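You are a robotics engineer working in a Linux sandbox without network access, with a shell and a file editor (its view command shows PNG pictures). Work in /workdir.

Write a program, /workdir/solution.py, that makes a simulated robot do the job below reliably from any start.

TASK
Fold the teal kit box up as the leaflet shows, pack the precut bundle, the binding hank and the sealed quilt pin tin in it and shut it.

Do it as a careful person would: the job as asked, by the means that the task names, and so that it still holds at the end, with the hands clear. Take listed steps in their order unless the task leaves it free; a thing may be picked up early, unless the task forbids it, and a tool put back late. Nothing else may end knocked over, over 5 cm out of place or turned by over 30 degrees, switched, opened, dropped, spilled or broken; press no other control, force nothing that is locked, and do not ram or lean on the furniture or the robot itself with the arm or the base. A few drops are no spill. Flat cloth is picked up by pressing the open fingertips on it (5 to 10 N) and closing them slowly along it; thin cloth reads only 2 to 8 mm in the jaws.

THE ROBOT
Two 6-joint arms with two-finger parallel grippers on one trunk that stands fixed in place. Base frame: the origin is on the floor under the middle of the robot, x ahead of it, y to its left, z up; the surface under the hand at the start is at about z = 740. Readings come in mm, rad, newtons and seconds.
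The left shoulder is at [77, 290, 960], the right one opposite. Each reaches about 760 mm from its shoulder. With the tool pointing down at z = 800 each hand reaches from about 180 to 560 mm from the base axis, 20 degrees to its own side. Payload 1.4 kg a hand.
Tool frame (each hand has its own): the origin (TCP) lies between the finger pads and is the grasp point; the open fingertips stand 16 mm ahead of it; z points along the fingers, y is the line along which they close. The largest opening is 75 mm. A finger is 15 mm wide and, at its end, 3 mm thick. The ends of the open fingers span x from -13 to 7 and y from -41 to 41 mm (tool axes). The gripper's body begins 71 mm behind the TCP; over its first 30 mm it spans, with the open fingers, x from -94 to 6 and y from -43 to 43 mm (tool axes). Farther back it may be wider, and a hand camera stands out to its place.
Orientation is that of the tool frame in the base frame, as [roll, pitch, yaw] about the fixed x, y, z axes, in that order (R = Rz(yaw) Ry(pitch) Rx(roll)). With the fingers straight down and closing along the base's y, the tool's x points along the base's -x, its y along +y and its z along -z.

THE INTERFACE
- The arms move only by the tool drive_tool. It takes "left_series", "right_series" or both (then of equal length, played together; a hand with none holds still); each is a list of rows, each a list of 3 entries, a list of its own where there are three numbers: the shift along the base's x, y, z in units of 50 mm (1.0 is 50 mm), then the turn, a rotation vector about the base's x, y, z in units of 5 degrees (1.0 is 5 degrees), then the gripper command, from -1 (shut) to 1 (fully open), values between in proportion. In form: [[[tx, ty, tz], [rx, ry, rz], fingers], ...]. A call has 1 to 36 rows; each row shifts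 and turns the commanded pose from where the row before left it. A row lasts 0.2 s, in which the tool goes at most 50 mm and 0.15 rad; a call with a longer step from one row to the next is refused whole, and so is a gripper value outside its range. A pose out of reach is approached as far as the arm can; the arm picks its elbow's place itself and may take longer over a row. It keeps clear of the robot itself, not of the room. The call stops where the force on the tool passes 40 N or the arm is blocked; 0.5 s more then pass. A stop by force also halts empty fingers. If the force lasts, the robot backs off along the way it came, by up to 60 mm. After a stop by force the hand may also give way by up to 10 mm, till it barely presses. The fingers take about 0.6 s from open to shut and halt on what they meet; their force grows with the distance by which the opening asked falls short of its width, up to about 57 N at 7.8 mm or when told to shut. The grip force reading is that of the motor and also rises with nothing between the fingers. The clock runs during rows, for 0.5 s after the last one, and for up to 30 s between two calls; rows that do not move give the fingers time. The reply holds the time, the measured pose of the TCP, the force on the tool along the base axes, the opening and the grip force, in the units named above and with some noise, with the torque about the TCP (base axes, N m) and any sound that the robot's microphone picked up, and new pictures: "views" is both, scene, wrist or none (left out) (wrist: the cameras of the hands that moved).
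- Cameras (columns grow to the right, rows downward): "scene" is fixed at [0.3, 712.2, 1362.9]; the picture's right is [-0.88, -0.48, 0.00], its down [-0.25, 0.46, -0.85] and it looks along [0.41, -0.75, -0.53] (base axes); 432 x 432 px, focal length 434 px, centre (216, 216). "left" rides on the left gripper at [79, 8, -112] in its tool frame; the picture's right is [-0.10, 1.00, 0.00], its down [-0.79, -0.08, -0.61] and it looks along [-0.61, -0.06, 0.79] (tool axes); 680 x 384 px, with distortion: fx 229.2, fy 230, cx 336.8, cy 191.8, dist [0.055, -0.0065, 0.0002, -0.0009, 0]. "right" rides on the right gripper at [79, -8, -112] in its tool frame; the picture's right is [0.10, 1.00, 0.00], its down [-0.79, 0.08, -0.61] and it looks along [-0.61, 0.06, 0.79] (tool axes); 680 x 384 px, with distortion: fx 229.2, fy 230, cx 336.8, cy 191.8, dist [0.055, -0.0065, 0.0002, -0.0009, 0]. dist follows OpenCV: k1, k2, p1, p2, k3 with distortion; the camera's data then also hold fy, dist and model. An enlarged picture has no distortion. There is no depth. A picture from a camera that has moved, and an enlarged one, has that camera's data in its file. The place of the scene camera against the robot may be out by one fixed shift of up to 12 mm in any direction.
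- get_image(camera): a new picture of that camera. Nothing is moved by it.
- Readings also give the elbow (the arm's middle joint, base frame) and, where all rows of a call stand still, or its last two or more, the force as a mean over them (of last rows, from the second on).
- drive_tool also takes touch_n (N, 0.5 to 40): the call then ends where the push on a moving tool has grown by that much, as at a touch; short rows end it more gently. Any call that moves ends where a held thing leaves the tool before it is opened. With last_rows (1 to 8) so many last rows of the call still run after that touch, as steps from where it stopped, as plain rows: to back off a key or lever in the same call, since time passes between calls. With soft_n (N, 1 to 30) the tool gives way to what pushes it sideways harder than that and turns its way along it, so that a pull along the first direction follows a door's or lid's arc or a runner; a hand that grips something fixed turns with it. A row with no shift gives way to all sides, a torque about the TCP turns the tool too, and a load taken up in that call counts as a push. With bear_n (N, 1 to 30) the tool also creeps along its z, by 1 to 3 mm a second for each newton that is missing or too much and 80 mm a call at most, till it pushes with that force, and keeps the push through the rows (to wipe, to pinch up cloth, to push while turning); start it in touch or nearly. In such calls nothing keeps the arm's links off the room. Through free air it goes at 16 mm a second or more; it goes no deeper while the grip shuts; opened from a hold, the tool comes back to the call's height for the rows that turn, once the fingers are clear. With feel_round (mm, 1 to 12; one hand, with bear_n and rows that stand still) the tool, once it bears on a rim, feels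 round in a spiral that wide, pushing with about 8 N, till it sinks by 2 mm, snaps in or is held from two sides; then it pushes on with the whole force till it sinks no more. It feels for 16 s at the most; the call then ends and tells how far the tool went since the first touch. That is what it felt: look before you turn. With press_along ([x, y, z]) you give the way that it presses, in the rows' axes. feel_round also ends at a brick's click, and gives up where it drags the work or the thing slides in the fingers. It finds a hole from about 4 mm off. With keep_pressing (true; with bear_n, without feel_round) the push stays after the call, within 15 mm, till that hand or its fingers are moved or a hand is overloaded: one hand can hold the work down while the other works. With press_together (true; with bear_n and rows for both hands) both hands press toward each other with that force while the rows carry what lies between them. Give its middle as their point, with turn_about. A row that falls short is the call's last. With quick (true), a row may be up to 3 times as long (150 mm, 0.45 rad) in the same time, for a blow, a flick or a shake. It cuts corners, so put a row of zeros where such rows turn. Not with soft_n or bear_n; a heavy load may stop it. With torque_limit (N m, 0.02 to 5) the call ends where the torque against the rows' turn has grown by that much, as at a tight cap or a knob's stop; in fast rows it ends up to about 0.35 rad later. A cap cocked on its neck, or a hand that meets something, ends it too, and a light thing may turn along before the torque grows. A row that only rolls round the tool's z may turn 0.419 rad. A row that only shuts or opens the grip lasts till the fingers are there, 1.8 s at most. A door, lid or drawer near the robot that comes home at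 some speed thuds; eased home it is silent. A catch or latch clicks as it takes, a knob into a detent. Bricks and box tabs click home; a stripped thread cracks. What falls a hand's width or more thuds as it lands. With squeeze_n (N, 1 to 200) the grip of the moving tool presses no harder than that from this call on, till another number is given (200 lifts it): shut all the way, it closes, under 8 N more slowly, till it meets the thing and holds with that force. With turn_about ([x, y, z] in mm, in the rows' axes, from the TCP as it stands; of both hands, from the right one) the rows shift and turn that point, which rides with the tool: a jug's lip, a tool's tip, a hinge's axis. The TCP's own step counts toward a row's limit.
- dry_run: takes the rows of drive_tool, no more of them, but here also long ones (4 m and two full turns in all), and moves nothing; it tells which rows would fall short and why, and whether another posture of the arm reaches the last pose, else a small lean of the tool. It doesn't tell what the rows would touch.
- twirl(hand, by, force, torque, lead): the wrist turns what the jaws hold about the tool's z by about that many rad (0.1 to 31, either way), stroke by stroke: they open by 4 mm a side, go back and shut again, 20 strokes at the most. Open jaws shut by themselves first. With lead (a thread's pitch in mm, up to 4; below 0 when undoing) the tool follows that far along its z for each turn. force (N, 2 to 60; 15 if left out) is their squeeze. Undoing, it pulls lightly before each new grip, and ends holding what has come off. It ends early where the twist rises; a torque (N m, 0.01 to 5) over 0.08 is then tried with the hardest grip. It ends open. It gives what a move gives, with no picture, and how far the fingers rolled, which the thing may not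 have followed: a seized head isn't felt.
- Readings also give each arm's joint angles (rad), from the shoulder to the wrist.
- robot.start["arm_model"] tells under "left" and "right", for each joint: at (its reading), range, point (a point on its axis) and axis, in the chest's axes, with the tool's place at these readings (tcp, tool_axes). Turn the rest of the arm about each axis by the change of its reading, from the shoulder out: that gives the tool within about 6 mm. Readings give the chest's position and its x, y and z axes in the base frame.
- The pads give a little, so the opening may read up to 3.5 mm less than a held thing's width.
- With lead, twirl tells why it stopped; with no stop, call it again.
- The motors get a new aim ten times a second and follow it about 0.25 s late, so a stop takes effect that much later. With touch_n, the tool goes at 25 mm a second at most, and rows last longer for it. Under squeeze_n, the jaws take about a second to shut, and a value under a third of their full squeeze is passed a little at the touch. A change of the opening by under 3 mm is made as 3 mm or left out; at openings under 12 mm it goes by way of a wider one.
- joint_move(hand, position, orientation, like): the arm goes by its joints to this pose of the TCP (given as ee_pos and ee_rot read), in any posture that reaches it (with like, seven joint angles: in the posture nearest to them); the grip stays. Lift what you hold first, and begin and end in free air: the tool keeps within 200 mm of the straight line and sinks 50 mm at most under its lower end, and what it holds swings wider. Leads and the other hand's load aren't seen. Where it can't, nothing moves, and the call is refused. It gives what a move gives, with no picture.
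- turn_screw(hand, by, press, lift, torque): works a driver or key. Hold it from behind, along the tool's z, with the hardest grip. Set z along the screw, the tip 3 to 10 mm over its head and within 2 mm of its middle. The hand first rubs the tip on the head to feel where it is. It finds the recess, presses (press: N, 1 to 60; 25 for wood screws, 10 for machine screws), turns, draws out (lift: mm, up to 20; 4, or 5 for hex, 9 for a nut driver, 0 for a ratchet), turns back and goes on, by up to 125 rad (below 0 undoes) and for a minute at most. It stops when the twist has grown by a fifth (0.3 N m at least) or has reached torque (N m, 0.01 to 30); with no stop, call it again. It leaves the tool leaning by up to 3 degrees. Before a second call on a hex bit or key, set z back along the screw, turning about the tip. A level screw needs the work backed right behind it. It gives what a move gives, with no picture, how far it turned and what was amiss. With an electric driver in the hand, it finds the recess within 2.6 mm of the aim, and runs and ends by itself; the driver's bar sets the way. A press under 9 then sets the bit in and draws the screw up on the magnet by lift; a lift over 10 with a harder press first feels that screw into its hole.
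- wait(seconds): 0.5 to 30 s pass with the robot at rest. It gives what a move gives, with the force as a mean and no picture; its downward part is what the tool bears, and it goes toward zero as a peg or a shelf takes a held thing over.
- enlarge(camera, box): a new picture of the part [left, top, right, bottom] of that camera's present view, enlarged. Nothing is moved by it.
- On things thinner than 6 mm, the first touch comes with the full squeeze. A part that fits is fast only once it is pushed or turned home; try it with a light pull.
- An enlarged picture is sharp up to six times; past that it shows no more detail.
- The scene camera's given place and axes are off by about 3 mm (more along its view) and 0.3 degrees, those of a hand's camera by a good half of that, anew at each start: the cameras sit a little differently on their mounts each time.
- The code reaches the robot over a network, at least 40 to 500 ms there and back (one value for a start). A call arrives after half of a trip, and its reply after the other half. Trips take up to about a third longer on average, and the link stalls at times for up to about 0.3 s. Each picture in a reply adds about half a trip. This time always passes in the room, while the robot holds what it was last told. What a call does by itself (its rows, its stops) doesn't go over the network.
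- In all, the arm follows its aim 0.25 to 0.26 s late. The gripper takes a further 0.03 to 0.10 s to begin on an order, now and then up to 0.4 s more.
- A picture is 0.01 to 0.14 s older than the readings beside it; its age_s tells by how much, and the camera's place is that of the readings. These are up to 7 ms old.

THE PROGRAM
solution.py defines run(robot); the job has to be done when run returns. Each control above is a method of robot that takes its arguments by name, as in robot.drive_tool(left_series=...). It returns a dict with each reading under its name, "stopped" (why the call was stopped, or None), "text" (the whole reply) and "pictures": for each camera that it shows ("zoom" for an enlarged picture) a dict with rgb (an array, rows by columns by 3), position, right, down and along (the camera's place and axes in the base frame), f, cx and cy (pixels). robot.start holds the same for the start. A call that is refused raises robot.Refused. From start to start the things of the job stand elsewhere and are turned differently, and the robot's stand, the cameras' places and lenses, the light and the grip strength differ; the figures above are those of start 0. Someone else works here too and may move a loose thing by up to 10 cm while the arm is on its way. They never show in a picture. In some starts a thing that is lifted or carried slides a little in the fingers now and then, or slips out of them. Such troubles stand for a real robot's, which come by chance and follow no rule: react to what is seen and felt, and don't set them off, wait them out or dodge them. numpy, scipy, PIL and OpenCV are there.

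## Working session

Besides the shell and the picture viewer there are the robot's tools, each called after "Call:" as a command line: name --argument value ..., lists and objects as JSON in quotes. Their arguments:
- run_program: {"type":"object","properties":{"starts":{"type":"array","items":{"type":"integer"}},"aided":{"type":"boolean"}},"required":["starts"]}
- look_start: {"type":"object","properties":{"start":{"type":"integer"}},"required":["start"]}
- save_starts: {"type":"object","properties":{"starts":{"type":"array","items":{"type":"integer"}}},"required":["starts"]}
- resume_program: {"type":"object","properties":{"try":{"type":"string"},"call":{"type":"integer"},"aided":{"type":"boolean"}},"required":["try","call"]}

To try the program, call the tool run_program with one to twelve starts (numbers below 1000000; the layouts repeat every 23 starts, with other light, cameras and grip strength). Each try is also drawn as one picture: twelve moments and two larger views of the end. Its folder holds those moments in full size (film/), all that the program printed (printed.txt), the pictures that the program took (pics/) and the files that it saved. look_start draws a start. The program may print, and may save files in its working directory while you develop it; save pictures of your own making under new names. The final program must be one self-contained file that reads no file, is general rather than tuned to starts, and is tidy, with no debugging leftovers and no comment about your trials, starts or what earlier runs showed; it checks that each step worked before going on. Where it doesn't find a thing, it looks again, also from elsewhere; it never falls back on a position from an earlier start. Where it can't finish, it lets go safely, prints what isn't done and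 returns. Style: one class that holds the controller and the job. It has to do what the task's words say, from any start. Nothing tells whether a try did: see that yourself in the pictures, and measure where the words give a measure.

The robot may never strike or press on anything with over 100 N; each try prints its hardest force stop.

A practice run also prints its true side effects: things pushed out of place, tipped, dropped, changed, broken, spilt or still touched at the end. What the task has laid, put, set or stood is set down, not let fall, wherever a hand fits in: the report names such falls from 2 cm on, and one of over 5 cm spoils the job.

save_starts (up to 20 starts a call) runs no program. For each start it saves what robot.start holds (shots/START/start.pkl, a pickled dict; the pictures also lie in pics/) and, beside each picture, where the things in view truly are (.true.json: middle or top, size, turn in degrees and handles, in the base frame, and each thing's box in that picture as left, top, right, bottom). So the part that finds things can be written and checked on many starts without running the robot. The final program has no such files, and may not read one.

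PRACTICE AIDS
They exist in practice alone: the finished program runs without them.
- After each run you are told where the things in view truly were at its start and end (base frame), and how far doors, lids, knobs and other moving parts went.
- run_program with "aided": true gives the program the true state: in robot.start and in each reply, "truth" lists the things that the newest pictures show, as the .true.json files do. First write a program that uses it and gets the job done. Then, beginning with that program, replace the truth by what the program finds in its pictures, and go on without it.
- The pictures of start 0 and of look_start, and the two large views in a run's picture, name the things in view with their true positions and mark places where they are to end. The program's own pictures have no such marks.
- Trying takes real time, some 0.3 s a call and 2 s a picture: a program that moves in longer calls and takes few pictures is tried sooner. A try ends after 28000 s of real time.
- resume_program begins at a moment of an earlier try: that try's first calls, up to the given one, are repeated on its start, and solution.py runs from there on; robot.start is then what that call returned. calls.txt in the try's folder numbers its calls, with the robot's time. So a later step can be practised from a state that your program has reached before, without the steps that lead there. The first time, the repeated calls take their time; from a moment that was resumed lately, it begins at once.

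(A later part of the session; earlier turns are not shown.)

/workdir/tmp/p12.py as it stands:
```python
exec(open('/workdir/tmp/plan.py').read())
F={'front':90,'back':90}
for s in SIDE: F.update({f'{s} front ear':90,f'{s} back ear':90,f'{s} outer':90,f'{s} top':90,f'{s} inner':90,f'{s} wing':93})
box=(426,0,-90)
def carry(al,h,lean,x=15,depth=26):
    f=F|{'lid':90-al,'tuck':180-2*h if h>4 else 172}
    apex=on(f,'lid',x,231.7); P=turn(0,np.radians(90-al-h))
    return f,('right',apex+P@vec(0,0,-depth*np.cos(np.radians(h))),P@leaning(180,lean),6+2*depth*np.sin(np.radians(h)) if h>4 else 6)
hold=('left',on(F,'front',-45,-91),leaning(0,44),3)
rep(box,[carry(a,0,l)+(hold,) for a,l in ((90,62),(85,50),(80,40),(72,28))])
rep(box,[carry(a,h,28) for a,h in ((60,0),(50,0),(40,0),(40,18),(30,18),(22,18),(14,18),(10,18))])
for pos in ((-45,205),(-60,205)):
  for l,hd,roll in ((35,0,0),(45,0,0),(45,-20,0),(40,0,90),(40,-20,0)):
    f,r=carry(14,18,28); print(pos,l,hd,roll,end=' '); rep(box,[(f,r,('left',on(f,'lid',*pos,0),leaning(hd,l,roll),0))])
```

```bash
cd /workdir && cat tmp/plan.py && cat tmp/off.py && cat tmp/p13.py && ls runs | tr '\n' ' '
```

```text
exec(open('/workdir/tmp/off.py').read())
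from scipy.spatial import ConvexHull
_g=open('/workdir/src/geo.py').read(); exec(_g[_g.index('def boxv'):_g.index('_H={}')])
d=fresh(); _L={}
def hull(g):
    g=round(g/5)*5
    if g not in _L: _L[g]=np.concatenate([surf(v,6 if i in(0,2) else 14) for i,v in enumerate(pieces(g))])
    return _L[g]
EDG={n:(p.outline,np.array([unit(e)[::-1]*(1,-1) for e in np.roll(p.outline,-1,0)-p.outline])) for n,p in PANELS.items()}
for n,p in PANELS.items():
    H=ConvexHull(p.outline); EDG[n]=H.equations
_F={}
def frames(f):
    k=tuple(sorted(f.items()))
    if k not in _F: d.fold={n:0. for n in d.fold}; _F[k]=d.panel_frames(f)
    return _F[k]
def cardist(f,P,skip=()):
    out=[]
    for n,(R,t) in frames(f).items():
        if n in skip: out.append(np.full(len(P),999.)); continue
        Q=(P-t)@R; e=(Q[:,:2]@EDG[n][:,:2].T+EDG[n][:,2]).max(1); out.append(np.hypot(np.maximum(e,0),np.maximum(np.abs(Q[:,2]-1.5)-1.5,0)))
    out=np.array(out); return out.min(0),out.argmin(0)
NAMES=list(PANELS)
def evalu(box,f,hands,skip=()):
    d.box=np.array(box,float); out=[]; qs={}
    for h,p,R,g in hands:
        a=d.aim(vec(*p),R,g); q=d.inverse(h,a.tip,a.axes); qs[h]=q
        H=hull(g); H=H[-H[:,2]>14]; P=H@R.T+p; c,w=cardist(f,P,skip); sc=np.maximum(1,60/-H[:,2]); i=(c*sc).argmin()
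        r=dict(room=d.joint_room(q),card=(c*sc)[i]-1.0*(c<1).sum(),who=(NAMES[w[i]],H[i].round().tolist()),table=((P[:,2]-1)*sc).min(),arm=99)
        if q is not None:
            C,rad=d.spheres(h,q[None],g); k=rad>=35; c,w=cardist(f,d.in_box(C[0][k])); r['arm']=min((c-rad[k]).min(),d.clearances(h,q[None],g)[0,1][rad>=30].min()+8); _F.pop((),0)
        out.append(r)
    gap=99
    if len(hands)==2 and all(q is not None for q in qs.values()):
        (A,ra),(B,rb)=[d.spheres(h,qs[h][None],g) for h,p,R,g in hands]; gap=(np.linalg.norm(A[0][:,None]-B[0],axis=-1)-ra[:,None]-rb).min()
    return out,gap
def near(box): return [np.add(box,e) for e in((15,-12,5),(15,12,-5),(-15,0,0))]
def score(box,states,skip=()):
    v=[]
    for f,*hands in states:
        rs,gap=evalu(box,f,hands,skip); v.append((gap-22)/14)
        for r in rs: v+=[r['room']/.2,r['card']/12,r['table']/6,r['arm']/15]
        for b in near(box):
            d.box=b
            for h,p,R,g in hands: a=d.aim(vec(*p),R,g); v.append(d.joint_room(d.inverse(h,a.tip,a.axes))/.15)
    v=np.array(v); return -np.log(np.exp(-4*np.clip(v,-30,2)).sum())/4
def rep(box,states,skip=()):
    for f,*hands in states:
        rs,gap=evalu(box,f,hands,skip); print(' | '.join(f"{h[0][0]} {np.round(h[1])} m={r['room']:.2f} c={r['card']:.0f} {r['who'][0]}{np.int_(r['who'][1])} t={min(99,r['table']):.0f} a={min(99,r['arm']):.0f}" for h,r in zip(hands,rs)),f'gap={gap:.0f}' if gap!=99 else '')
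def search(fn,x0,sd,n=12,pop=24,seed=0,lo=None,hi=None):
    rng=np.random.default_rng(seed); m=np.array(x0,float); sd=np.array(sd,float); best=(fn(m),m)
    for i in range(n):
        X=m+sd*rng.standard_normal((pop,len(m))); X[0]=best[1]
        if lo is not None: X=np.clip(X,lo,hi)
        s=np.array([fn(x) for x in X]); k=np.argsort(-s)[:pop//4]
        if s[k[0]]>best[0]: best=(s[k[0]],X[k[0]])
        sd=.6*sd+.4*np.sqrt(((X[k]-m)**2).mean(0)); m=X[k].mean(0)
    return best
def best(box,make,starts,sd,skip=(),bonus=lambda x:0,**kw):
    R=[search(lambda x:score(box,make(x),skip)+bonus(x),x0,sd,**kw) for x0 in starts]
    for s,x in R: print('score %.2f'%s,np.round(x).astype(int).tolist())
    x=max(R,key=lambda r:r[0])[1]; rep(box,make(x),skip); return x
def on(f,n,x,y,z=1.5): R,t=frames(f)[n]; return R@vec(x,y,z)+t
def lerp(a,b,t): return np.asarray(a,float)*(1-t)+np.asarray(b,float)*t
def draw(f,hands,az=-60,el=30,size=420,span=620):
    a,e=np.radians([az,el]); view=vec(np.cos(e)*np.cos(a),np.cos(e)*np.sin(a),np.sin(e)); rt=vec(-np.sin(a),np.cos(a),0); up=np.cross(view,rt); tri=[]
    def add(v,col):
        H=ConvexHull(v)
        for t,eq in zip(v[H.simplices],H.equations):
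            if eq[:3]@view>0: tri.append((t,np.array(col)*(.45+.55*abs(eq[:3]@unit(view+vec(0,0,.8)+.5*rt)))))
    for n,(R,t) in frames(f).items(): add(np.array([[x,y,z] for x,y in PANELS[n].outline for z in(0,3)])@R.T+t,(40,190,190))
    for h,p,R,g in hands:
        for v in pieces(g): add(v@R.T+p,(230,120,90) if h=='left' else (130,130,240))
    img=np.full((size,size,3),235,np.uint8); Zb=np.full((size,size),-1e9); yy,xx=np.mgrid[:size,:size]
    for t,col in tri:
        t=t-vec(0,20,60); u=np.c_[t@rt,-t@up]*size/span+size/2; m=np.zeros((size,size),np.uint8); cv2.fillConvexPoly(m,np.round(u*16).astype('i4'),1,shift=4)
        try: c=np.linalg.solve(np.c_[u,np.ones(3)],t@view)
        except Exception: continue
        k=m>0; z=np.clip(c[0]*xx[k]+c[1]*yy[k]+c[2],(t@view).min(),(t@view).max()); ok=z>Zb[k]; Zb[yy[k][ok],xx[k][ok]]=z[ok]; img[yy[k][ok],xx[k][ok]]=col
    return img
def strength(box,h,p,R,f=None):
    d.box=np.array(box,float); a=d.aim(vec(*p),R,0,(0.25*R[:,2]*(1,1,0)-UP) if f is None else f); q=d.inverse(h,a.tip,a.axes)
    if q is None: return 0
    return 1/(np.abs(d.jacobian(h,q)@a.force/JOINT_STIFFNESS)/(MOST_WIND-JOINT_LAG)).max()
import sys,glob,pickle,base64
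src=''.join(open(f).read() for f in sorted(glob.glob('/workdir/src/[a-d]_*.py')))
exec(src)
np.set_printoptions(precision=1,suppress=True,linewidth=200)
class Fake:
    start=pickle.load(open('/workdir/shots/19/start.pkl','rb'))
def fresh(state=None):
    d=KitBoxPacker(Fake()); d.log=print
    if state: d.__dict__.update(pickle.loads(base64.b64decode(open(state).read())))
    return d
from PIL import Image
def load(d,f):
    D=pickle.load(open(f,'rb')); d.reading=D['reading']; d.__dict__.update({k:D[k] for k in ('bias','lead','mounts') if k in D and 'lead' in D}); return D,d.view('scene' if D['cam']=='zoom' else D['cam'],D['pic'])
def overlay(d,v,box,folds,k=1):
    im=cv2.resize(v.rgb,None,fx=k,fy=k); A,S=d.placed_panels(box,folds); h=cv2.resize(v.hidden,None,fx=k,fy=k)>0; im[h]=im[h]*.6+vec(60,0,60)
    for p,a,s,z in zip(PANELS.values(),A,S,d.faces_seen(v,A,S)):
        u,dep=project(v,p.outline@a[:,:2].T+s+z*a[:,2])
        if dep.min()>15: cv2.polylines(im,[np.round(((u+.5)*k-.5)*8).astype('i4')],True,(255,255,0),1,cv2.LINE_AA,3)
    for u in d.match_rim(v,A,S,3)[2]: cv2.circle(im,tuple(np.round((u+.5)*k-.5).astype(int).tolist()),1,(255,0,0),-1)
    return im
def sheet(ims,cols=2,w=None):
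    if w: ims=[cv2.resize(i,(w,i.shape[0]*w//i.shape[1]),interpolation=cv2.INTER_AREA) for i in ims]
    H=max(i.shape[0] for i in ims); ims=[np.pad(i,((0,H-i.shape[0]),(0,0),(0,0))) for i in ims]
    while len(ims)%cols: ims.append(ims[0]*0)
    Image.fromarray(np.vstack([np.hstack(ims[i:i+cols]) for i in range(0,len(ims),cols)])).save('/workdir/tmp/a.png')
exec(open('/workdir/tmp/p12.py').read().split('rep(box')[0])
def st(al,down,tuck,pitch,t0=73):
    d.fold=F|{'lid':0,'tuck':0}; d.box=vec(0,0,0); a,=d.astride([(al,down,tuck,pitch,0,0)]); return F|{'lid':90-al,'tuck':tuck or t0},('right',a.tip-(0,0,TABLE),a.axes,a.gap)
for roll in (90,-90):
  stop=('left',vec(-30,-66,40),leaning(14,55,roll),0)
  rep(box,[st(*r)+(stop,) for r in ((110,18,None,15),(88,24,None,12),(70,26,None,6),(54,25,None,0),(40,24,None,-3),(40,27,70,-3),(44,32,95,3),(48,35,118,10),(50,36,136,17))])
print([round(st(*r)[1][3]) for r in ((40,27,70,-3),(44,32,95,3),(48,35,118,10),(50,36,136,17))])
rep(box,[st(o,36,136,68-o) for o in (32,24,17,12)])
print()
def make(x): 
    stop=('left',vec(-30,-66,x[3]),leaning(*x[:3]),0)
    return [st(*r)+(stop,) for r in ((54,25,None,0),(40,24,None,-3),(50,36,136,17))]
best(box,make,[(70,52,90,35),(40,45,0,30),(70,50,-60,35)],(15,5,20,5),lo=(0,20,-120,20),hi=(120,60,120,45),n=8)
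003_start6 004_start5 005_start13 006_start13 007_start18 008_start19 009_start13 010_start19 011_start19 012_start19 013_start19 014_start19 015_start19 016_start19 017_start19 018_start19 019_start19 020_start19 021_start19 022_start19 023_start19 024_start19 025_start19 026_start19 027_start19 028_start19 029_start19 030_start19 031_start19 032_start19 033_start19 034_start19 035_start19 036_start19 037_start19 038_start19 039_start19 040_start19 041_start19 042_start19 043_start19 044_start19 045_start19 046_start19 047_start19 048_start19 049_start19 050_start19 051_start19 052_start19 053_start19 054_start19 055_start19 056_start19 057_start19 058_start19 059_start19 060_start19 061_start19 062_start19 063_start19 064_start19 065_start19 066_start19 067_start19 068_start19 069_start19 070_start19 071_start19 072_start19 073_start19 074_start19 
```

```bash
cd /workdir && for r in 030 031 032 033 034 035 036; do echo == $r; grep -v '^ *>>' runs/${r}_start19/printed.txt | cut -c1-170 | head -24; done 2>/dev/null | head -150
```

```text
== 030
under l p=[-103.3  180.5    8.2] err=[1.7 1.6 2.5] F=[ 1. -0.  0.] w=0.0
under [419. -19. -40.] 0 back=7 lid=21 tuck=1 lw=1
part l p=[-88.2 120.3  71.7] err=[-0.2  3.5  1.2] F=[ 0.  -3.   2.5] w=0.0
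part [418. -25. -44.] 0 back=32 lid=46 tuck=1 lw=16
up l p=[-78.8  25.3  61.2] err=[ -4.8 -12.2   6.3] F=[-0.  -0.4 -0.2] w=0.0
up [418. -25. -44.] 0 back=118 lid=35 tuck=1 lw=6
MARK d 121 t=229
Traceback (most recent call last):
  File "solution.py", line 872, in run
    d.fold_back_wall()
    ~~~~~~~~~~~~~~~~^^
  File "solution.py", line 804, in fold_back_wall
    self.move(right=self.aimed('right', self.box_frame()[1] @ vec(10, -110, 10)))
    ~~~~~~~~~^^^^^^^^^^^^^^^^^^^^^^^^^^^^^^^^^^^^^^^^^^^^^^^^^^^^^^^^^^^^^^^^^^^^
  File "solution.py", line 303, in move
    q = self.reach(hand, a._replace(tip=a.tip + t * (b.tip - a.tip), axes=spin(t * swing) @ a.axes))
  File "solution.py", line 201, in reach
    raise Setback(f'the {hand} hand does not reach {aim.tip.round()}')
<run_path>.Setback: the right hand does not reach [306. -98. 760.]
== 031
Traceback (most recent call last):
  File "solution.py", line 875, in run
    s.move(right=s.aim(vec(30,-190,40),leaning(115,35,90)))
    ~~~~~~^^^^^^^^^^^^^^^^^^^^^^^^^^^^^^^^^^^^^^^^^^^^^^^^^
  File "solution.py", line 303, in move
    q = self.reach(hand, a._replace(tip=a.tip + t * (b.tip - a.tip), axes=spin(t * swing) @ a.axes))
  File "solution.py", line 201, in reach
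    raise Setback(f'the {hand} hand does not reach {aim.tip.round()}')
<run_path>.Setback: the right hand does not reach [330. -77. 756.]
== 032
alone l p=[-75.8  37.6  63.8] err=[7.6 2.8 8.9] F=[ 0.  -0.4 -0.2] w=0.0
alone [423. -38. -44.] 0 back=105 lid=29 tuck=1 lw=6
a l p=[-76.4  14.7  31.4] err=[-2.4 -1.7 -3.3] F=[-0.  -0.3 -0.4] w=0.0
a [405. -79. -29.] 0 back=64 lid=26 tuck=1 lw=6
over l p=[-76.9   5.3  16.3] err=[-2.9 -3.  -3.6] F=[-0.  -0.2 -0.6] w=0.0
over [405. -79. -29.] 0 back=64 lid=26 tuck=1 lw=6
free [405. -79. -29.] 0 back=64 lid=26 tuck=1 lw=6
free [405. -79. -29.] 0 back=64? lid=26 tuck=1 lw=6
  seen 398 0.93 [1.7 1.5 0.2 4.  7.4 6.  7.3]
look [408.7 -77.1 -28.8] [3.7 1.9 0.2] back=77/64 lid=31/26 tuck=5/1 lw=-5/6
MARK e 144 t=262
== 033
  seen 159 0.83 [2.2 1.5 0.3]
look [423.8 -18.1 -38.7] [ 4.8 -1.1  0.3] 
down l p=[-53.5 253.1   9.5] err=[-0.7 -1.4  1.2] F=[ 0.  0. -4.] w=69.6
in l p=[-54.6 243.3   9. ] err=[-1.8 -3.2  0.7] F=[-0. -6. -3.] w=70.3
edge l p=[-51.  243.6   9.6] err=[3.6 0.3 0.6] F=[ 0.  -1.8 -1.5] w=70.0
up l p=[-52.3 179.1 146.4] err=[ 2.3  3.2 -4.1] F=[-0.  -1.5 -1. ] w=70.3
 [419. -17. -39.] 0 back=16 lid=35 tuck=4
  seen 197 0.95 [2.  1.6 0.3 0.7 1.  1.9]
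look [425.8 -17.3 -38.2] [ 6.8 -0.3  0.8] back=0/0 lid=9/9 tuck=0/1
MARK c 106 t=211
under l p=[-104.8  192.7    6.3] err=[1.2 3.7 2.5] F=[1. 0. 0.] w=0.0
under [419. -23. -43.] 0 back=2 lid=12 tuck=1 lw=1
part l p=[-104.2  143.6   97. ] err=[1.8 4.9 0.5] F=[-0.  -1.7  2.2] w=0.0
part [420. -23. -44.] 6 front=6 back=21 lid=27 tuck=1 lw=27
  seen 250 0.92 [2.4 1.6 0.3 0.9 1.  0.8]
look [428.  -24.1 -43.5] [ 8.  -0.1  0.5] back=4/5 lid=15/13 lw=10/10
MARK d 120 t=241
under l p=[-83.  136.8   2.9] err=[ 1.  14.2  8.1] F=[ 0.9 -0.4  0. ] w=0.0
under [419. -31. -49.] 0 front=1 back=8 lid=14 tuck=1 lw=19
part l p=[-75.4  78.6  47.9] err=[-2.2 -0.2 -5.1] F=[-0.  -0.3  0. ] w=0.0
part [416. -41. -56.] 0 front=1 back=3 lid=10 tuck=1? lbe=1 lw=14
part l p=[-72.3  34.6  41.2] err=[-2.3 -0.1 -4.1] F=[ 0.  -0.4 -0.4] w=0.0
part [416. -41. -56.] 0 front=1 back=3 lid=10 tuck=1? lbe=1 lw=14
over l p=[-71.   19.3  27.5] err=[-1.  -0.2 -2.7] F=[-0.  -0.2 -0.6] w=0.0
== 034
hold r p=[-18.4   1.5   7. ] err=[ 1.6 -3.5  4. ] F=[ -0.2   2.5 -15. ] w=70.0
under l p=[-112.   184.9    3.1] err=[-6.   6.  -0.5] F=[ 1.  -0.2  0. ] w=0.0
under [420. -18. -40.] 0 back=2 lid=12 tuck=1 lw=3
part l p=[-97.9  92.8 141.1] err=[ 2.1 -1.3  8.2] F=[-0.  -1.9  1.4] w=0.0
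part [420. -18. -40.] 0 back=61 lid=27 tuck=1 lw=19
  seen 279 0.92 [2.2 1.6 0.3 0.5 0.5 4.9]
look [428.  -18.1 -40. ] [ 8.  -0.1 -0. ] back=26/25 lid=14/14 lw=10/12
MARK d 125 t=256
hold r p=[-56.1 -12.3   4.6] err=[ 3.9 -0.3  1.6] F=[-0.5  2.6 -9. ] w=0.0
under l p=[-85.1 121.3  17.5] err=[-1.8  0.7  0.9] F=[ 0.9 -0.4  0. ] w=0.0
under [420. -20. -44.] 0 back=26 lid=14 tuck=1 lw=19
part l p=[-71.2  68.4  54.3] err=[ 0.5 -0.9  0.1] F=[-0.  -2.4 -0.5] w=0.0
part [419. -23. -47.] 0 back=86 lid=12 tuck=1 lw=12
part l p=[-70.6  35.6  41.1] err=[-0.6  3.3 -2.6] F=[-0.  -3.  -4.1] w=0.0
part [419. -23. -47.] 0 back=129 lid=12 tuck=1 lw=12
over l p=[-66.   47.   23.8] err=[ 4.  27.5 -6.4] F=[-0.  -1.9 -7.7] w=0.0
over [419. -23. -47.] 0 back=130 lid=11 tuck=1 lw=12
free [419. -23. -47.] 0 back=70 lid=12 tuck=1? lw=12
  seen 169 0.93 [2.  2.1 0.3 1.2 1.9 2.3 2.4]
look [428.6 -24.1 -46.2] [ 9.6 -1.1  0.8] back=69/70 lid=13/12 tuck=2/1 lw=13/12
MARK e 150 t=298
== 035
Traceback (most recent call last):
  File "solution.py", line 942, in run
    d.fold_back_wall()
    ~~~~~~~~~~~~~~~~^^
  File "solution.py", line 866, in fold_back_wall
    self.hold('right', (-84, -25), leaning(90, 55, 90), force=9.5)
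    ~~~~~~~~~^^^^^^^^^^^^^^^^^^^^^^^^^^^^^^^^^^^^^^^^^^^^^^^^^^^^^
  File "solution.py", line 746, in hold
    self.move(40, **{hand: [self.aim(vec(*point, 5), axes, gap), self.aim(vec(*point, 3), axes, gap, -4 * UP),
    ~~~~~~~~~^^^^^^^^^^^^^^^^^^^^^^^^^^^^^^^^^^^^^^^^^^^^^^^^^^^^^^^^^^^^^^^^^^^^^^^^^^^^^^^^^^^^^^^^^^^^^^^^^
  File "solution.py", line 307, in move
    self.play(paths, free, **options)
    ~~~~~~~~~^^^^^^^^^^^^^^^^^^^^^^^^
  File "solution.py", line 281, in play
    raise Setback(f'a move was cut short ({reply["stopped"] or "out of reach"})')
<run_path>.Setback: a move was cut short (out of reach)
== 036
  seen 364 0.94 [1.1 1.1 0.2]
look [460.2 -17.  -49.3] [ 6.2 -0.   0.7] 
  seen 376 0.94 [1.1 1.2 0.2]
look [465.7 -18.5 -40. ] [ 5.7 -0.5 -0. ] 
  seen 365 0.93 [1.1 1.1 0.2]
look [465.1 -21.1 -36.4] [ 6.1 -1.1  0.6] 
  seen 358 0.93 [1.1 1.2 0.2]
look [463.1 -22.5 -33.2] [ 6.1 -0.5  0.8] 
MARK a 80 t=169
  seen 142 0.91 [2.2 1.5 0.3]
look [460.6 -22.1 -33.6] [ 3.6 -0.1  0.4] 
edge l p=[-49.5 243.6   7.6] err=[ 2.7 -1.5  0.3] F=[-0.  -3.  -1.5] w=70.3
up l p=[-61.7 162.  142.4] err=[ -9.5 -17.8 -13.9] F=[-0.  -2.4 -1.8] w=70.3
 [457. -22. -34.] 0 
  seen 231 0.9 [1.8 1.4 0.3 0.8 1.  1.4]
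look [462.7 -23.3 -33.3] [ 5.7 -1.3  0.7] back=-0/0 lid=1/-0 tuck=-1/0
  seen 138 0.91 [2.2 1.5 0.3]
look [460.7 -21.8 -33.3] [3.7 0.2 0.7] 
edge l p=[-48.5 243.    7.4] err=[ 3.4 -1.2  0.8] F=[-0.  -3.  -1.5] w=70.3
up l p=[-60.3 161.  141.7] err=[ -8.4 -17.9 -12.7] F=[ 0.  -2.4 -1.8] w=70.3
 [457. -22. -34.] 0 
  seen 220 0.88 [1.8 1.5 0.3 0.8 1.1 1.3]
look [462.7 -23.6 -33.3] [ 5.7 -1.6  0.7] back=-1/0 lid=1/0 tuck=-1/-0
  seen 133 0.89 [2.2 1.5 0.3]
```

```bash
cd /workdir && for r in 041 042 043 044; do echo == $r; sed -n '/^def run/,$p' runs/${r}_start19/solution.py | cut -c1-220; grep -v '^ *>>' runs/${r}_start19/printed.txt | cut -c1-150 | head -32; done 2>/dev/null | head -190
```

```text
== 041
def run(robot):
    d=Aided(robot); d.fold.update({'front':75,'back':67,'lid':6})
    for k in range(3):
        d.raise_side('left'); d.inspect('left',box=(3,3,2),doubts={'left outer':6,'left top':2,'left inner':2})
        if d.on_panel('left inner',vec(-219,0,0))[0][2]>9: break
    else: return
    d.mark('c')
    d.roll_side('left'); d.mark('d')
  seen 106 0.9 [1.8 1.6 0.3]
look [449.3  -0.6 -87.8] [ 4.3 -2.6  0.2] 
in l p=[-198.9   -0.1    4.7] err=[-7.1  0.2  0.4] F=[ 4. -0. -5.] w=55.3
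edge l p=[-192.2   -0.9    4.3] err=[-0.4 -0.7  0.1] F=[ 2. -0. -2.] w=54.9
up l p=[-154.     1.    80.2] err=[ 6.4  1.9 -4.8] F=[ 1.8 -0.  -1. ] w=54.9
 [445.   2. -88.] 0 front=75 back=67 lid=6? lfe=78 lbe=76 lw=13 rfe=-19 rbe=-12?
  seen 228 0.79 [1.7 1.4 0.3 1.1 1.8 1.8]
look [451.6  -0.3 -87.8] [ 6.6 -2.3  0.2] lo=0/0 lt=-0/-0 li=-0/-0
  seen 105 0.9 [1.8 1.6 0.3]
look [449.2   0.2 -87.9] [ 4.2 -1.8  0.1] 
in l p=[-198.2   -1.8    4.8] err=[-6.6 -1.5  0.5] F=[ 4. -0. -5.] w=55.3
edge l p=[-189.4    0.4    6.3] err=[2.3 0.7 2. ] F=[ 2. -0. -2.] w=54.9
up l p=[-150.6    1.1   79.4] err=[ 7.1  0.7 -6.8] F=[ 1.8  0.  -1. ] w=54.9
 [445.   2. -88.] 0 front=75 back=67 lid=6? lfe=78 lbe=76 lw=13 lo=1 rfe=-19 rbe=-12?
  seen 166 0.89 [1.6 1.5 0.3 1.  1.7 1.7]
look [450.4   0.4 -87.7] [ 5.4 -1.6  0.3] lo=2/1 lt=0/0 li=0/0
  seen 114 0.94 [1.8 1.6 0.3]
look [449.7   0.7 -87.9] [ 4.7 -1.3  0.1] 
in l p=[-198.6   -2.2    5.7] err=[-7.3 -1.9  0.8] F=[ 4. -0. -5.] w=54.9
edge l p=[-194.2   -2.2    5.1] err=[-3.  -1.9  0.3] F=[ 2. -0. -2.] w=54.9
up l p=[-156.4   -0.4   76.9] err=[ 6.1  1.8 -5.2] F=[ 1.8  0.  -1. ] w=54.9
 [445.   2. -88.] 0 front=75 back=67 lid=6? lfe=78 lbe=76 lw=13 rfe=-19 rbe=-12?
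  seen 232 0.83 [1.7 1.4 0.3 1.  1.7 1.7]
look [451.    0.5 -87.9] [ 6.  -1.5  0.1] lo=0/0 lt=1/0 li=1/0
== 042
def run(robot):
    d=Aided(robot); d.fold.update({'front':75,'back':67,'lid':6}); h='left'; d.box=vec(449.5,0,-87.9)
    for tilt,lean,gap,down,push,sq,y in ((4,0,75,5,5,2.5,0),(4,0,75,2,3.5,2.5,0),(4,0,55,2,3.5,2.5,0),(8,4,55,2,3.5,2,0),(4,0,75,2,3.5,2.5,-30),(15,0,75,2,3.5,2.5,0),(0,0,75,2,3.5,2.5,0),(4,-8,75,2,3.5,2.5,0),(4,15,75,2,
        R=turn(1,-np.radians(tilt))@leaning(90,lean); off=turn(1,-np.radians(tilt))[:,0]*gap/2
        def A(a,dx=0,dz=0,f=(0,0,0)): a=np.radians(a); return d.aim(vec(-98.2-120.8*np.cos(a)+dx,y,120.8*np.sin(a)+dz)+off,R,gap,f)
        P=lambda:(d.in_box(d.tip(h))-off)[::2]
        d.travel(h,A(0,-8,30)); d.move(40,free=True,left=A(0,-8,4)); d.move(20,left=A(0,-7,0,(0,0,-down))); out=[P()]
        d.move(15,left=[A(0,0,0,(push,0,-down))]*2); out+=[P()]
        d.move(20,left=A(0,0,0,(sq,0,-min(2,down)))); out+=[P()]
        for lo,hi in ((0,5),(7,14)):
            d.move(25,left=[A(a,f=(sq*np.cos(np.radians(a)),0,.4-sq*np.sin(np.radians(a)))) for a in np.linspace(lo,hi,3)]); d.call('get_image',camera=h)
            out+=[P(),[d.tfold['left '+n] for n in('outer','top','inner')]]
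        print(tilt,lean,gap,down,push,sq,y,*out)
        d.move(40,left=A(14,-15))
4 0 75 5 5 2.5 0 [-225.3    0.6] [-219.5    0.5] [-217.4    0.5] [-216.     3.1] [0.2, 0.0, -0.0] [-212.2   16.5] [0.1, 0.0, -0.0]
4 0 75 2 3.5 2.5 0 [-226.9    0.5] [-218.8    0.8] [-217.     0.7] [-216.8    8.5] [2.7, 1.1, 0.9] [-216.1   19.8] [0.1, 0.9, 1.1]
4 0 55 2 3.5 2.5 0 [-227.9    0.4] [-219.     0.7] [-216.7    1.2] [-216.5    9.9] [3.5, 1.7, 1.4] [-215.4   26.9] [7.7, 5.9, 5.3]
8 4 55 2 3.5 2 0 [-226.3    1.1] [-219.     1.7] [-217.5    1.3] [-217.7    8.1] [2.7, 1.1, 0.8] [-216.3   26.8] [7.5, 5.2, 4.6]
4 0 75 2 3.5 2.5 -30 [-228.    1.] [-217.5    1.2] [-215.     1.5] [-215.4    7.8] [2.8, 1.1, 0.8] [-214.6   26.9] [8.3, 5.3, 4.7]
15 0 75 2 3.5 2.5 0 [-225.9    1.4] [-218.8    1.7] [-216.7    1.8] [-217.    10.2] [3.2, 1.5, 1.2] [-215.6   27.1] [7.6, 5.3, 4.8]
0 0 75 2 3.5 2.5 0 [-225.3    3.2] [-218.8    3.1] [-216.3    2.8] [-216.6    7.9] [2.2, 0.9, 0.7] [-215.7   19.1] [0.3, 1.1, 1.2]
4 -8 75 2 3.5 2.5 0 [-226.3    2.2] [-218.3    2.1] [-216.4    1.6] [-216.4    7.6] [2.7, 1.1, 1.2] [-215.9   23.3] [6.7, 4.8, 4.3]
4 15 75 2 3.5 2.5 0 [-227.    3.] [-220.5    3.1] [-217.9    2.7] [-216.2    9.3] [2.7, 1.0, 0.7] [-215.3   27.8] [7.7, 5.1, 4.6]
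== 043
def run(robot):
    d=Aided(robot); d.fold.update({'front':75,'back':67,'lid':6})
    for k in range(3):
        d.raise_side('left'); d.inspect('left',box=(3,3,2),doubts={'left outer':6,'left top':2,'left inner':2})
        if d.on_panel('left inner',vec(-219,0,0))[0][2]>9: break
    else: return
    d.mark('c')
    d.roll_side('left'); d.mark('d')
down l p=[-204.6  -29.6    7.2] err=[-0.6 -2.1  1.3] F=[ 0.   0.  -2.5] w=70.0
in l p=[-203.6  -18.2    7.8] err=[0.4 1.3 1.9] F=[ 0.   3.5 -2. ] w=70.3
up l p=[-172.4   -1.    80.1] err=[ 5.9 18.5  4.7] F=[0.4 2.3 0.3] w=70.3
 [445.   2. -89.] 0 front=75 back=67 lid=6? lfe=78 lbe=76 lw=13 rfe=-19 rbe=-12?
  seen 204 0.74 [1.8 1.4 0.3 1.1 1.8 1.8]
look [451.9  -0.4 -88.4] [ 6.9 -2.4  0.6] lo=1/0 lt=0/0 li=0/0
down l p=[-202.9  -29.6    8. ] err=[ 1.1 -2.   1.5] F=[ 0.   0.  -2.5] w=70.0
in l p=[-202.9  -18.8    8.2] err=[1.1 0.9 1.7] F=[ 0.   3.5 -2. ] w=70.3
up l p=[-172.9    0.    79.9] err=[ 5.4 19.6  5.2] F=[0.4 2.3 0.3] w=70.3
 [446.   1. -89.] 0 front=75 back=67 lid=6? lfe=78 lbe=76 lw=13 rfe=-19 rbe=-12?
  seen 165 0.88 [1.6 1.5 0.3 1.  1.7 1.7]
look [452.4  -0.1 -88.4] [ 6.4 -1.1  0.6] lo=1/0 lt=0/-0 li=0/0
down l p=[-204.3  -30.1    7.8] err=[-0.3 -2.5  1.1] F=[ 0.   0.  -2.5] w=70.0
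in l p=[-203.7  -15.6    9.1] err=[0.3 4.  2.5] F=[-0.   3.5 -2. ] w=70.3
up l p=[-174.5   -1.4   79.3] err=[ 3.7 18.2  4.8] F=[0.4 2.3 0.3] w=70.3
 [447.   1. -90.] 0 front=75 back=67 lid=6? lfe=78 lbe=76 lw=13? li=1 rfe=-19 rbe=-12
  seen 221 0.77 [1.7 1.4 0.3 1.  1.7 1.7]
look [453.8  -1.1 -89.1] [ 6.8 -2.1  0.9] lo=0/0 lt=1/0 li=1/1
== 044
def run(robot):
    d=Aided(robot); d.fold.update({'front':75,'back':67,'lid':6})
    for k in range(3):
        d.raise_side('left'); d.inspect('left',box=(3,3,2),doubts={'left outer':2,'left top':5,'left inner':5})
        if d.on_panel('left inner',vec(-219,0,0))[0][2]>9: break
    else: return
    d.mark('c')
    d.roll_side('left'); d.mark('d')
in l p=[-190.2    2.1    5.5] err=[1.6 2.1 1.5] F=[ 3.3  0.  -2. ] w=54.9
up l p=[-189.3    1.9   14. ] err=[ 1.2  1.9 -3.9] F=[ 5.2  0.  -0.9] w=55.3
 [445.   2. -88.] 0 front=75 back=67 lid=6? lfe=78 lbe=76 lw=13? lo=2 lt=2 li=2 rfe=-19 rbe=-12
up l p=[-186.1    1.6   29. ] err=[-3.2  1.6 -8.3] F=[ 4.9 -0.  -2.5] w=55.3
 [445.   2. -88.] 0 front=75 back=67 lid=6? lfe=78 lbe=76 lw=13? lo=5 lt=8 li=7 rfe=-19 rbe=-12
up l p=[-180.3    1.7   41.5] err=[-11.2   1.7 -11.5] F=[ 3.9  0.  -3.9] w=55.3
 [445.   2. -88.] 0 front=75 back=67 lid=6? lfe=78 lbe=76 lw=13? lo=6 lt=13 li=13 rfe=-19 rbe=-12
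  seen 232 0.77 [1.8 1.4 0.3 1.1 3.6 3.8]
look [451.3   0.6 -87.8] [ 6.3 -1.4  0.2] lo=0/0 lt=4/0 li=-1/1
in l p=[-190.8    0.4    7.7] err=[1.3 0.4 1.9] F=[ 3.3  0.  -2. ] w=54.9
up l p=[-189.8    0.6   13.6] err=[ 0.5  0.6 -5.2] F=[ 5.2  0.  -1.1] w=55.3
 [445.   2. -88.] 0 front=75 back=67 lid=6? lfe=78 lbe=76 lw=13? lo=3 lt=1 li=1 rfe=-19 rbe=-12
up l p=[-186.4    0.2   29. ] err=[-3.9  0.2 -7.9] F=[ 4.9  0.  -2.6] w=55.3
 [445.   2. -88.] 0 front=75 back=67 lid=6? lfe=78 lbe=76 lw=13? lo=5 lt=7 li=6 rfe=-19 rbe=-12
up l p=[-181.6    0.9   40.6] err=[-12.3   0.9 -11. ] F=[ 3.9  0.  -4. ] w=55.3
 [445.   2. -88.] 0 front=75 back=67 lid=6? lfe=78 lbe=76 lw=13? lo=6 lt=12 li=11 rfe=-19 rbe=-12
  seen 171 0.88 [1.6 1.5 0.3 0.9 3.4 3.6]
look [450.2   0.3 -87.7] [ 5.2 -1.7  0.3] lo=0/0 lt=3/1 li=-2/1
in l p=[-190.8   -0.5    7. ] err=[ 1.2 -0.5  1.5] F=[ 3.3  0.  -2. ] w=54.9
up l p=[-189.7   -0.6   13.8] err=[ 0.7 -0.6 -5. ] F=[ 5.2 -0.  -1.1] w=55.3
 [445.   2. -88.] 0 front=75 back=67 lid=6? lfe=78 lbe=76 lw=13? lo=3 lt=2 li=2 rfe=-19 rbe=-12
up l p=[-186.1   -0.6   28.6] err=[-3.6 -0.6 -8.6] F=[ 4.9  0.  -2.6] w=55.3
 [445.   2. -88.] 0 front=75 back=67 lid=6? lfe=78 lbe=76 lw=13? lo=5 lt=7 li=6 rfe=-19 rbe=-12
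up l p=[-181.     0.5   40.5] err=[-11.9   0.5 -11.6] F=[ 3.9  0.  -4. ] w=55.3
 [445.   2. -88.] 0 front=75 back=67 lid=6? lfe=78 lbe=76 lw=13? lo=6 lt=12 li=11 rfe=-19 rbe=-12
  seen 227 0.82 [1.7 1.4 0.3 1.  3.6 3.8]
look [451.7   1.  -87.8] [ 6.7 -1.   0.2] lo=0/0 lt=3/1 li=0/1
```

```bash
cd /workdir && ls runs/026_start19 | head -80 | tr '\n' ' '; sed -n '/^def run/,$p' runs/026_start19/solution.py; cut -c1-200 runs/026_start19/printed.txt | head -20; cat mont.py; python3 mont.py 4 330 runs/026_start19/p0{01,02,05,08,11,13,16,19,21,23,24,25}_*.png
```

```text
calls.txt film film.png p001_left.pkl p001_left.png p002_right.pkl p002_right.png p003_scene.pkl p003_scene.png p004_left.pkl p004_left.png p005_left.pkl p005_left.png p006_left.pkl p006_left.png p007_left.pkl p007_left.png p008_left.pkl p008_left.png p009_left.pkl p009_left.png p010_left.pkl p010_left.png p011_left.pkl p011_left.png p012_left.pkl p012_left.png p013_left.pkl p013_left.png p014_left.pkl p014_left.png p015_right.pkl p015_right.png p016_right.pkl p016_right.png p017_right.pkl p017_right.png p018_right.pkl p018_right.png p019_right.pkl p019_right.png p020_right.pkl p020_right.png p021_right.pkl p021_right.png p022_right.pkl p022_right.png p023_right.pkl p023_right.png p024_right.pkl p024_right.png p025_right.pkl p025_right.png p026_left.pkl p026_left.png p027_right.pkl p027_right.png p028_left.pkl p028_left.png p029_left.pkl p029_left.png p030_left.pkl p030_left.png p031_left.pkl p031_left.png p032_left.pkl p032_left.png p033_left.pkl p033_left.png p034_left.pkl p034_left.png p035_left.pkl p035_left.png p036_left.pkl p036_left.png p037_left.pkl p037_left.png pics printed.txt solution.py def run(robot):
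    d=Aided(robot)
    views=[d.view(c,p) for c,p in robot.start['pictures'].items()]; d.find_blank(views); print(d.box)
    for h in SIDE: d.park(h)
    views=d.see('left','right','scene'); d.find_blank(views); print(d.box)
    d.box=d.fit(views[2:],{},(10,10,4),0.1)[0]; print(d.box,d.tbox)
    d.calibrate(); d.mark('cal')
    d.slide_blank(vec(430,-20,-45)); d.park('left')
    d.hold('right', (-60, -2), leaning(112, 58, 90), force=7)
    d.mark('a')
    d.lift_edge('left', 'tuck', (-40, 283), (0, 1), {'back': 33, 'lid': 27, 'tuck': 9}, (0.55, 0), 2.0)
    d.look('left',doubts={'back':6,'lid':6,'tuck':6})
[450. -50. -80.]
[455. -50. -80.]
[458.  -45.8 -80.5] [463. -45. -81.]
calibrated [11, 11] [ 1.   1.1  1.2  1.2  1.2  1.4  1.6  1.7  1.8  1.9  2.   2.   2.   2.1  2.1  2.4  3.   3.2  4.9  5.  29.2 55.4] [468.2 -45.7 -80.3] {'left': array([ -0. ,   0. ,   0. ,  -0.1,   0.
MARK cal 51 t=125
  seen 358 0.93 [1.1 1.1 0.2]
look [432.9 -15.3 -48.8] [ 5.9 -0.3  0.2] 
MARK a 61 t=151
  seen 49 0.47 [2.6 2.1 0.6]
look [405.9  -2.3 -43.6] [-21.1  12.7   5.4] 
down l p=[-41.1 265.4  17.3] err=[ 0.1 -5.7 12.2] F=[ 0.  0. -4.] w=39.5
in l p=[-52.  251.    6.3] err=[-10.8 -12.1   1.3] F=[ 0. -6. -3.] w=40.2
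edge l p=[-50.1 250.3   6.7] err=[ 1.8 -0.7  0.4] F=[-0.  -2.  -1.5] w=39.9
 l p=[-50.2 250.5   6.3] err=[ 1.7 -0.5 -0.1] F=[ 0.  -2.   0.3] w=40.2
 [427. -15. -49.] 0 
 l p=[-55.7 232.4  26.5] err=[ -3.7 -16.6 -10.5] F=[-0. -2.  0.] w=39.9
 [427. -15. -49.] 0 
 l p=[-58.6 225.9  53.7] err=[ -6.6 -16.7 -13.3] F=[-0.  -2.  -0.2] w=39.9
 [427. -15. -49.] 0 
 l p=[-60.  216.1  81.1] err=[ -8.  -15.9 -14.7] F=[ 0.  -2.  -0.5] w=39.9
import sys,glob
from PIL import Image, ImageDraw
# usage: mont.py cols width pattern...
cols=int(sys.argv[1]);w=int(sys.argv[2]);fs=[]
for p in sys.argv[3:]: fs+=sorted(glob.glob(p))
ims=[Image.open(f).convert('RGB') for f in fs]; ims=[i.resize((w,int(i.height*w/i.width)),Image.LANCZOS) for i in ims]
hs=[max(i.height for i in ims[k:k+cols]) for k in range(0,len(ims),cols)]
W=Image.new('RGB',(cols*w,sum(hs)))
for k,(f,i) in enumerate(zip(fs,ims)):
    ImageDraw.Draw(i).text((3,3),f.split('/')[-1][:-4],fill=(255,0,0),font_size=14); W.paste(i,((k%cols)*w,sum(hs[:k//cols])))
W.save('/workdir/tmp/a.png');print(W.size)
(1320, 558)
```

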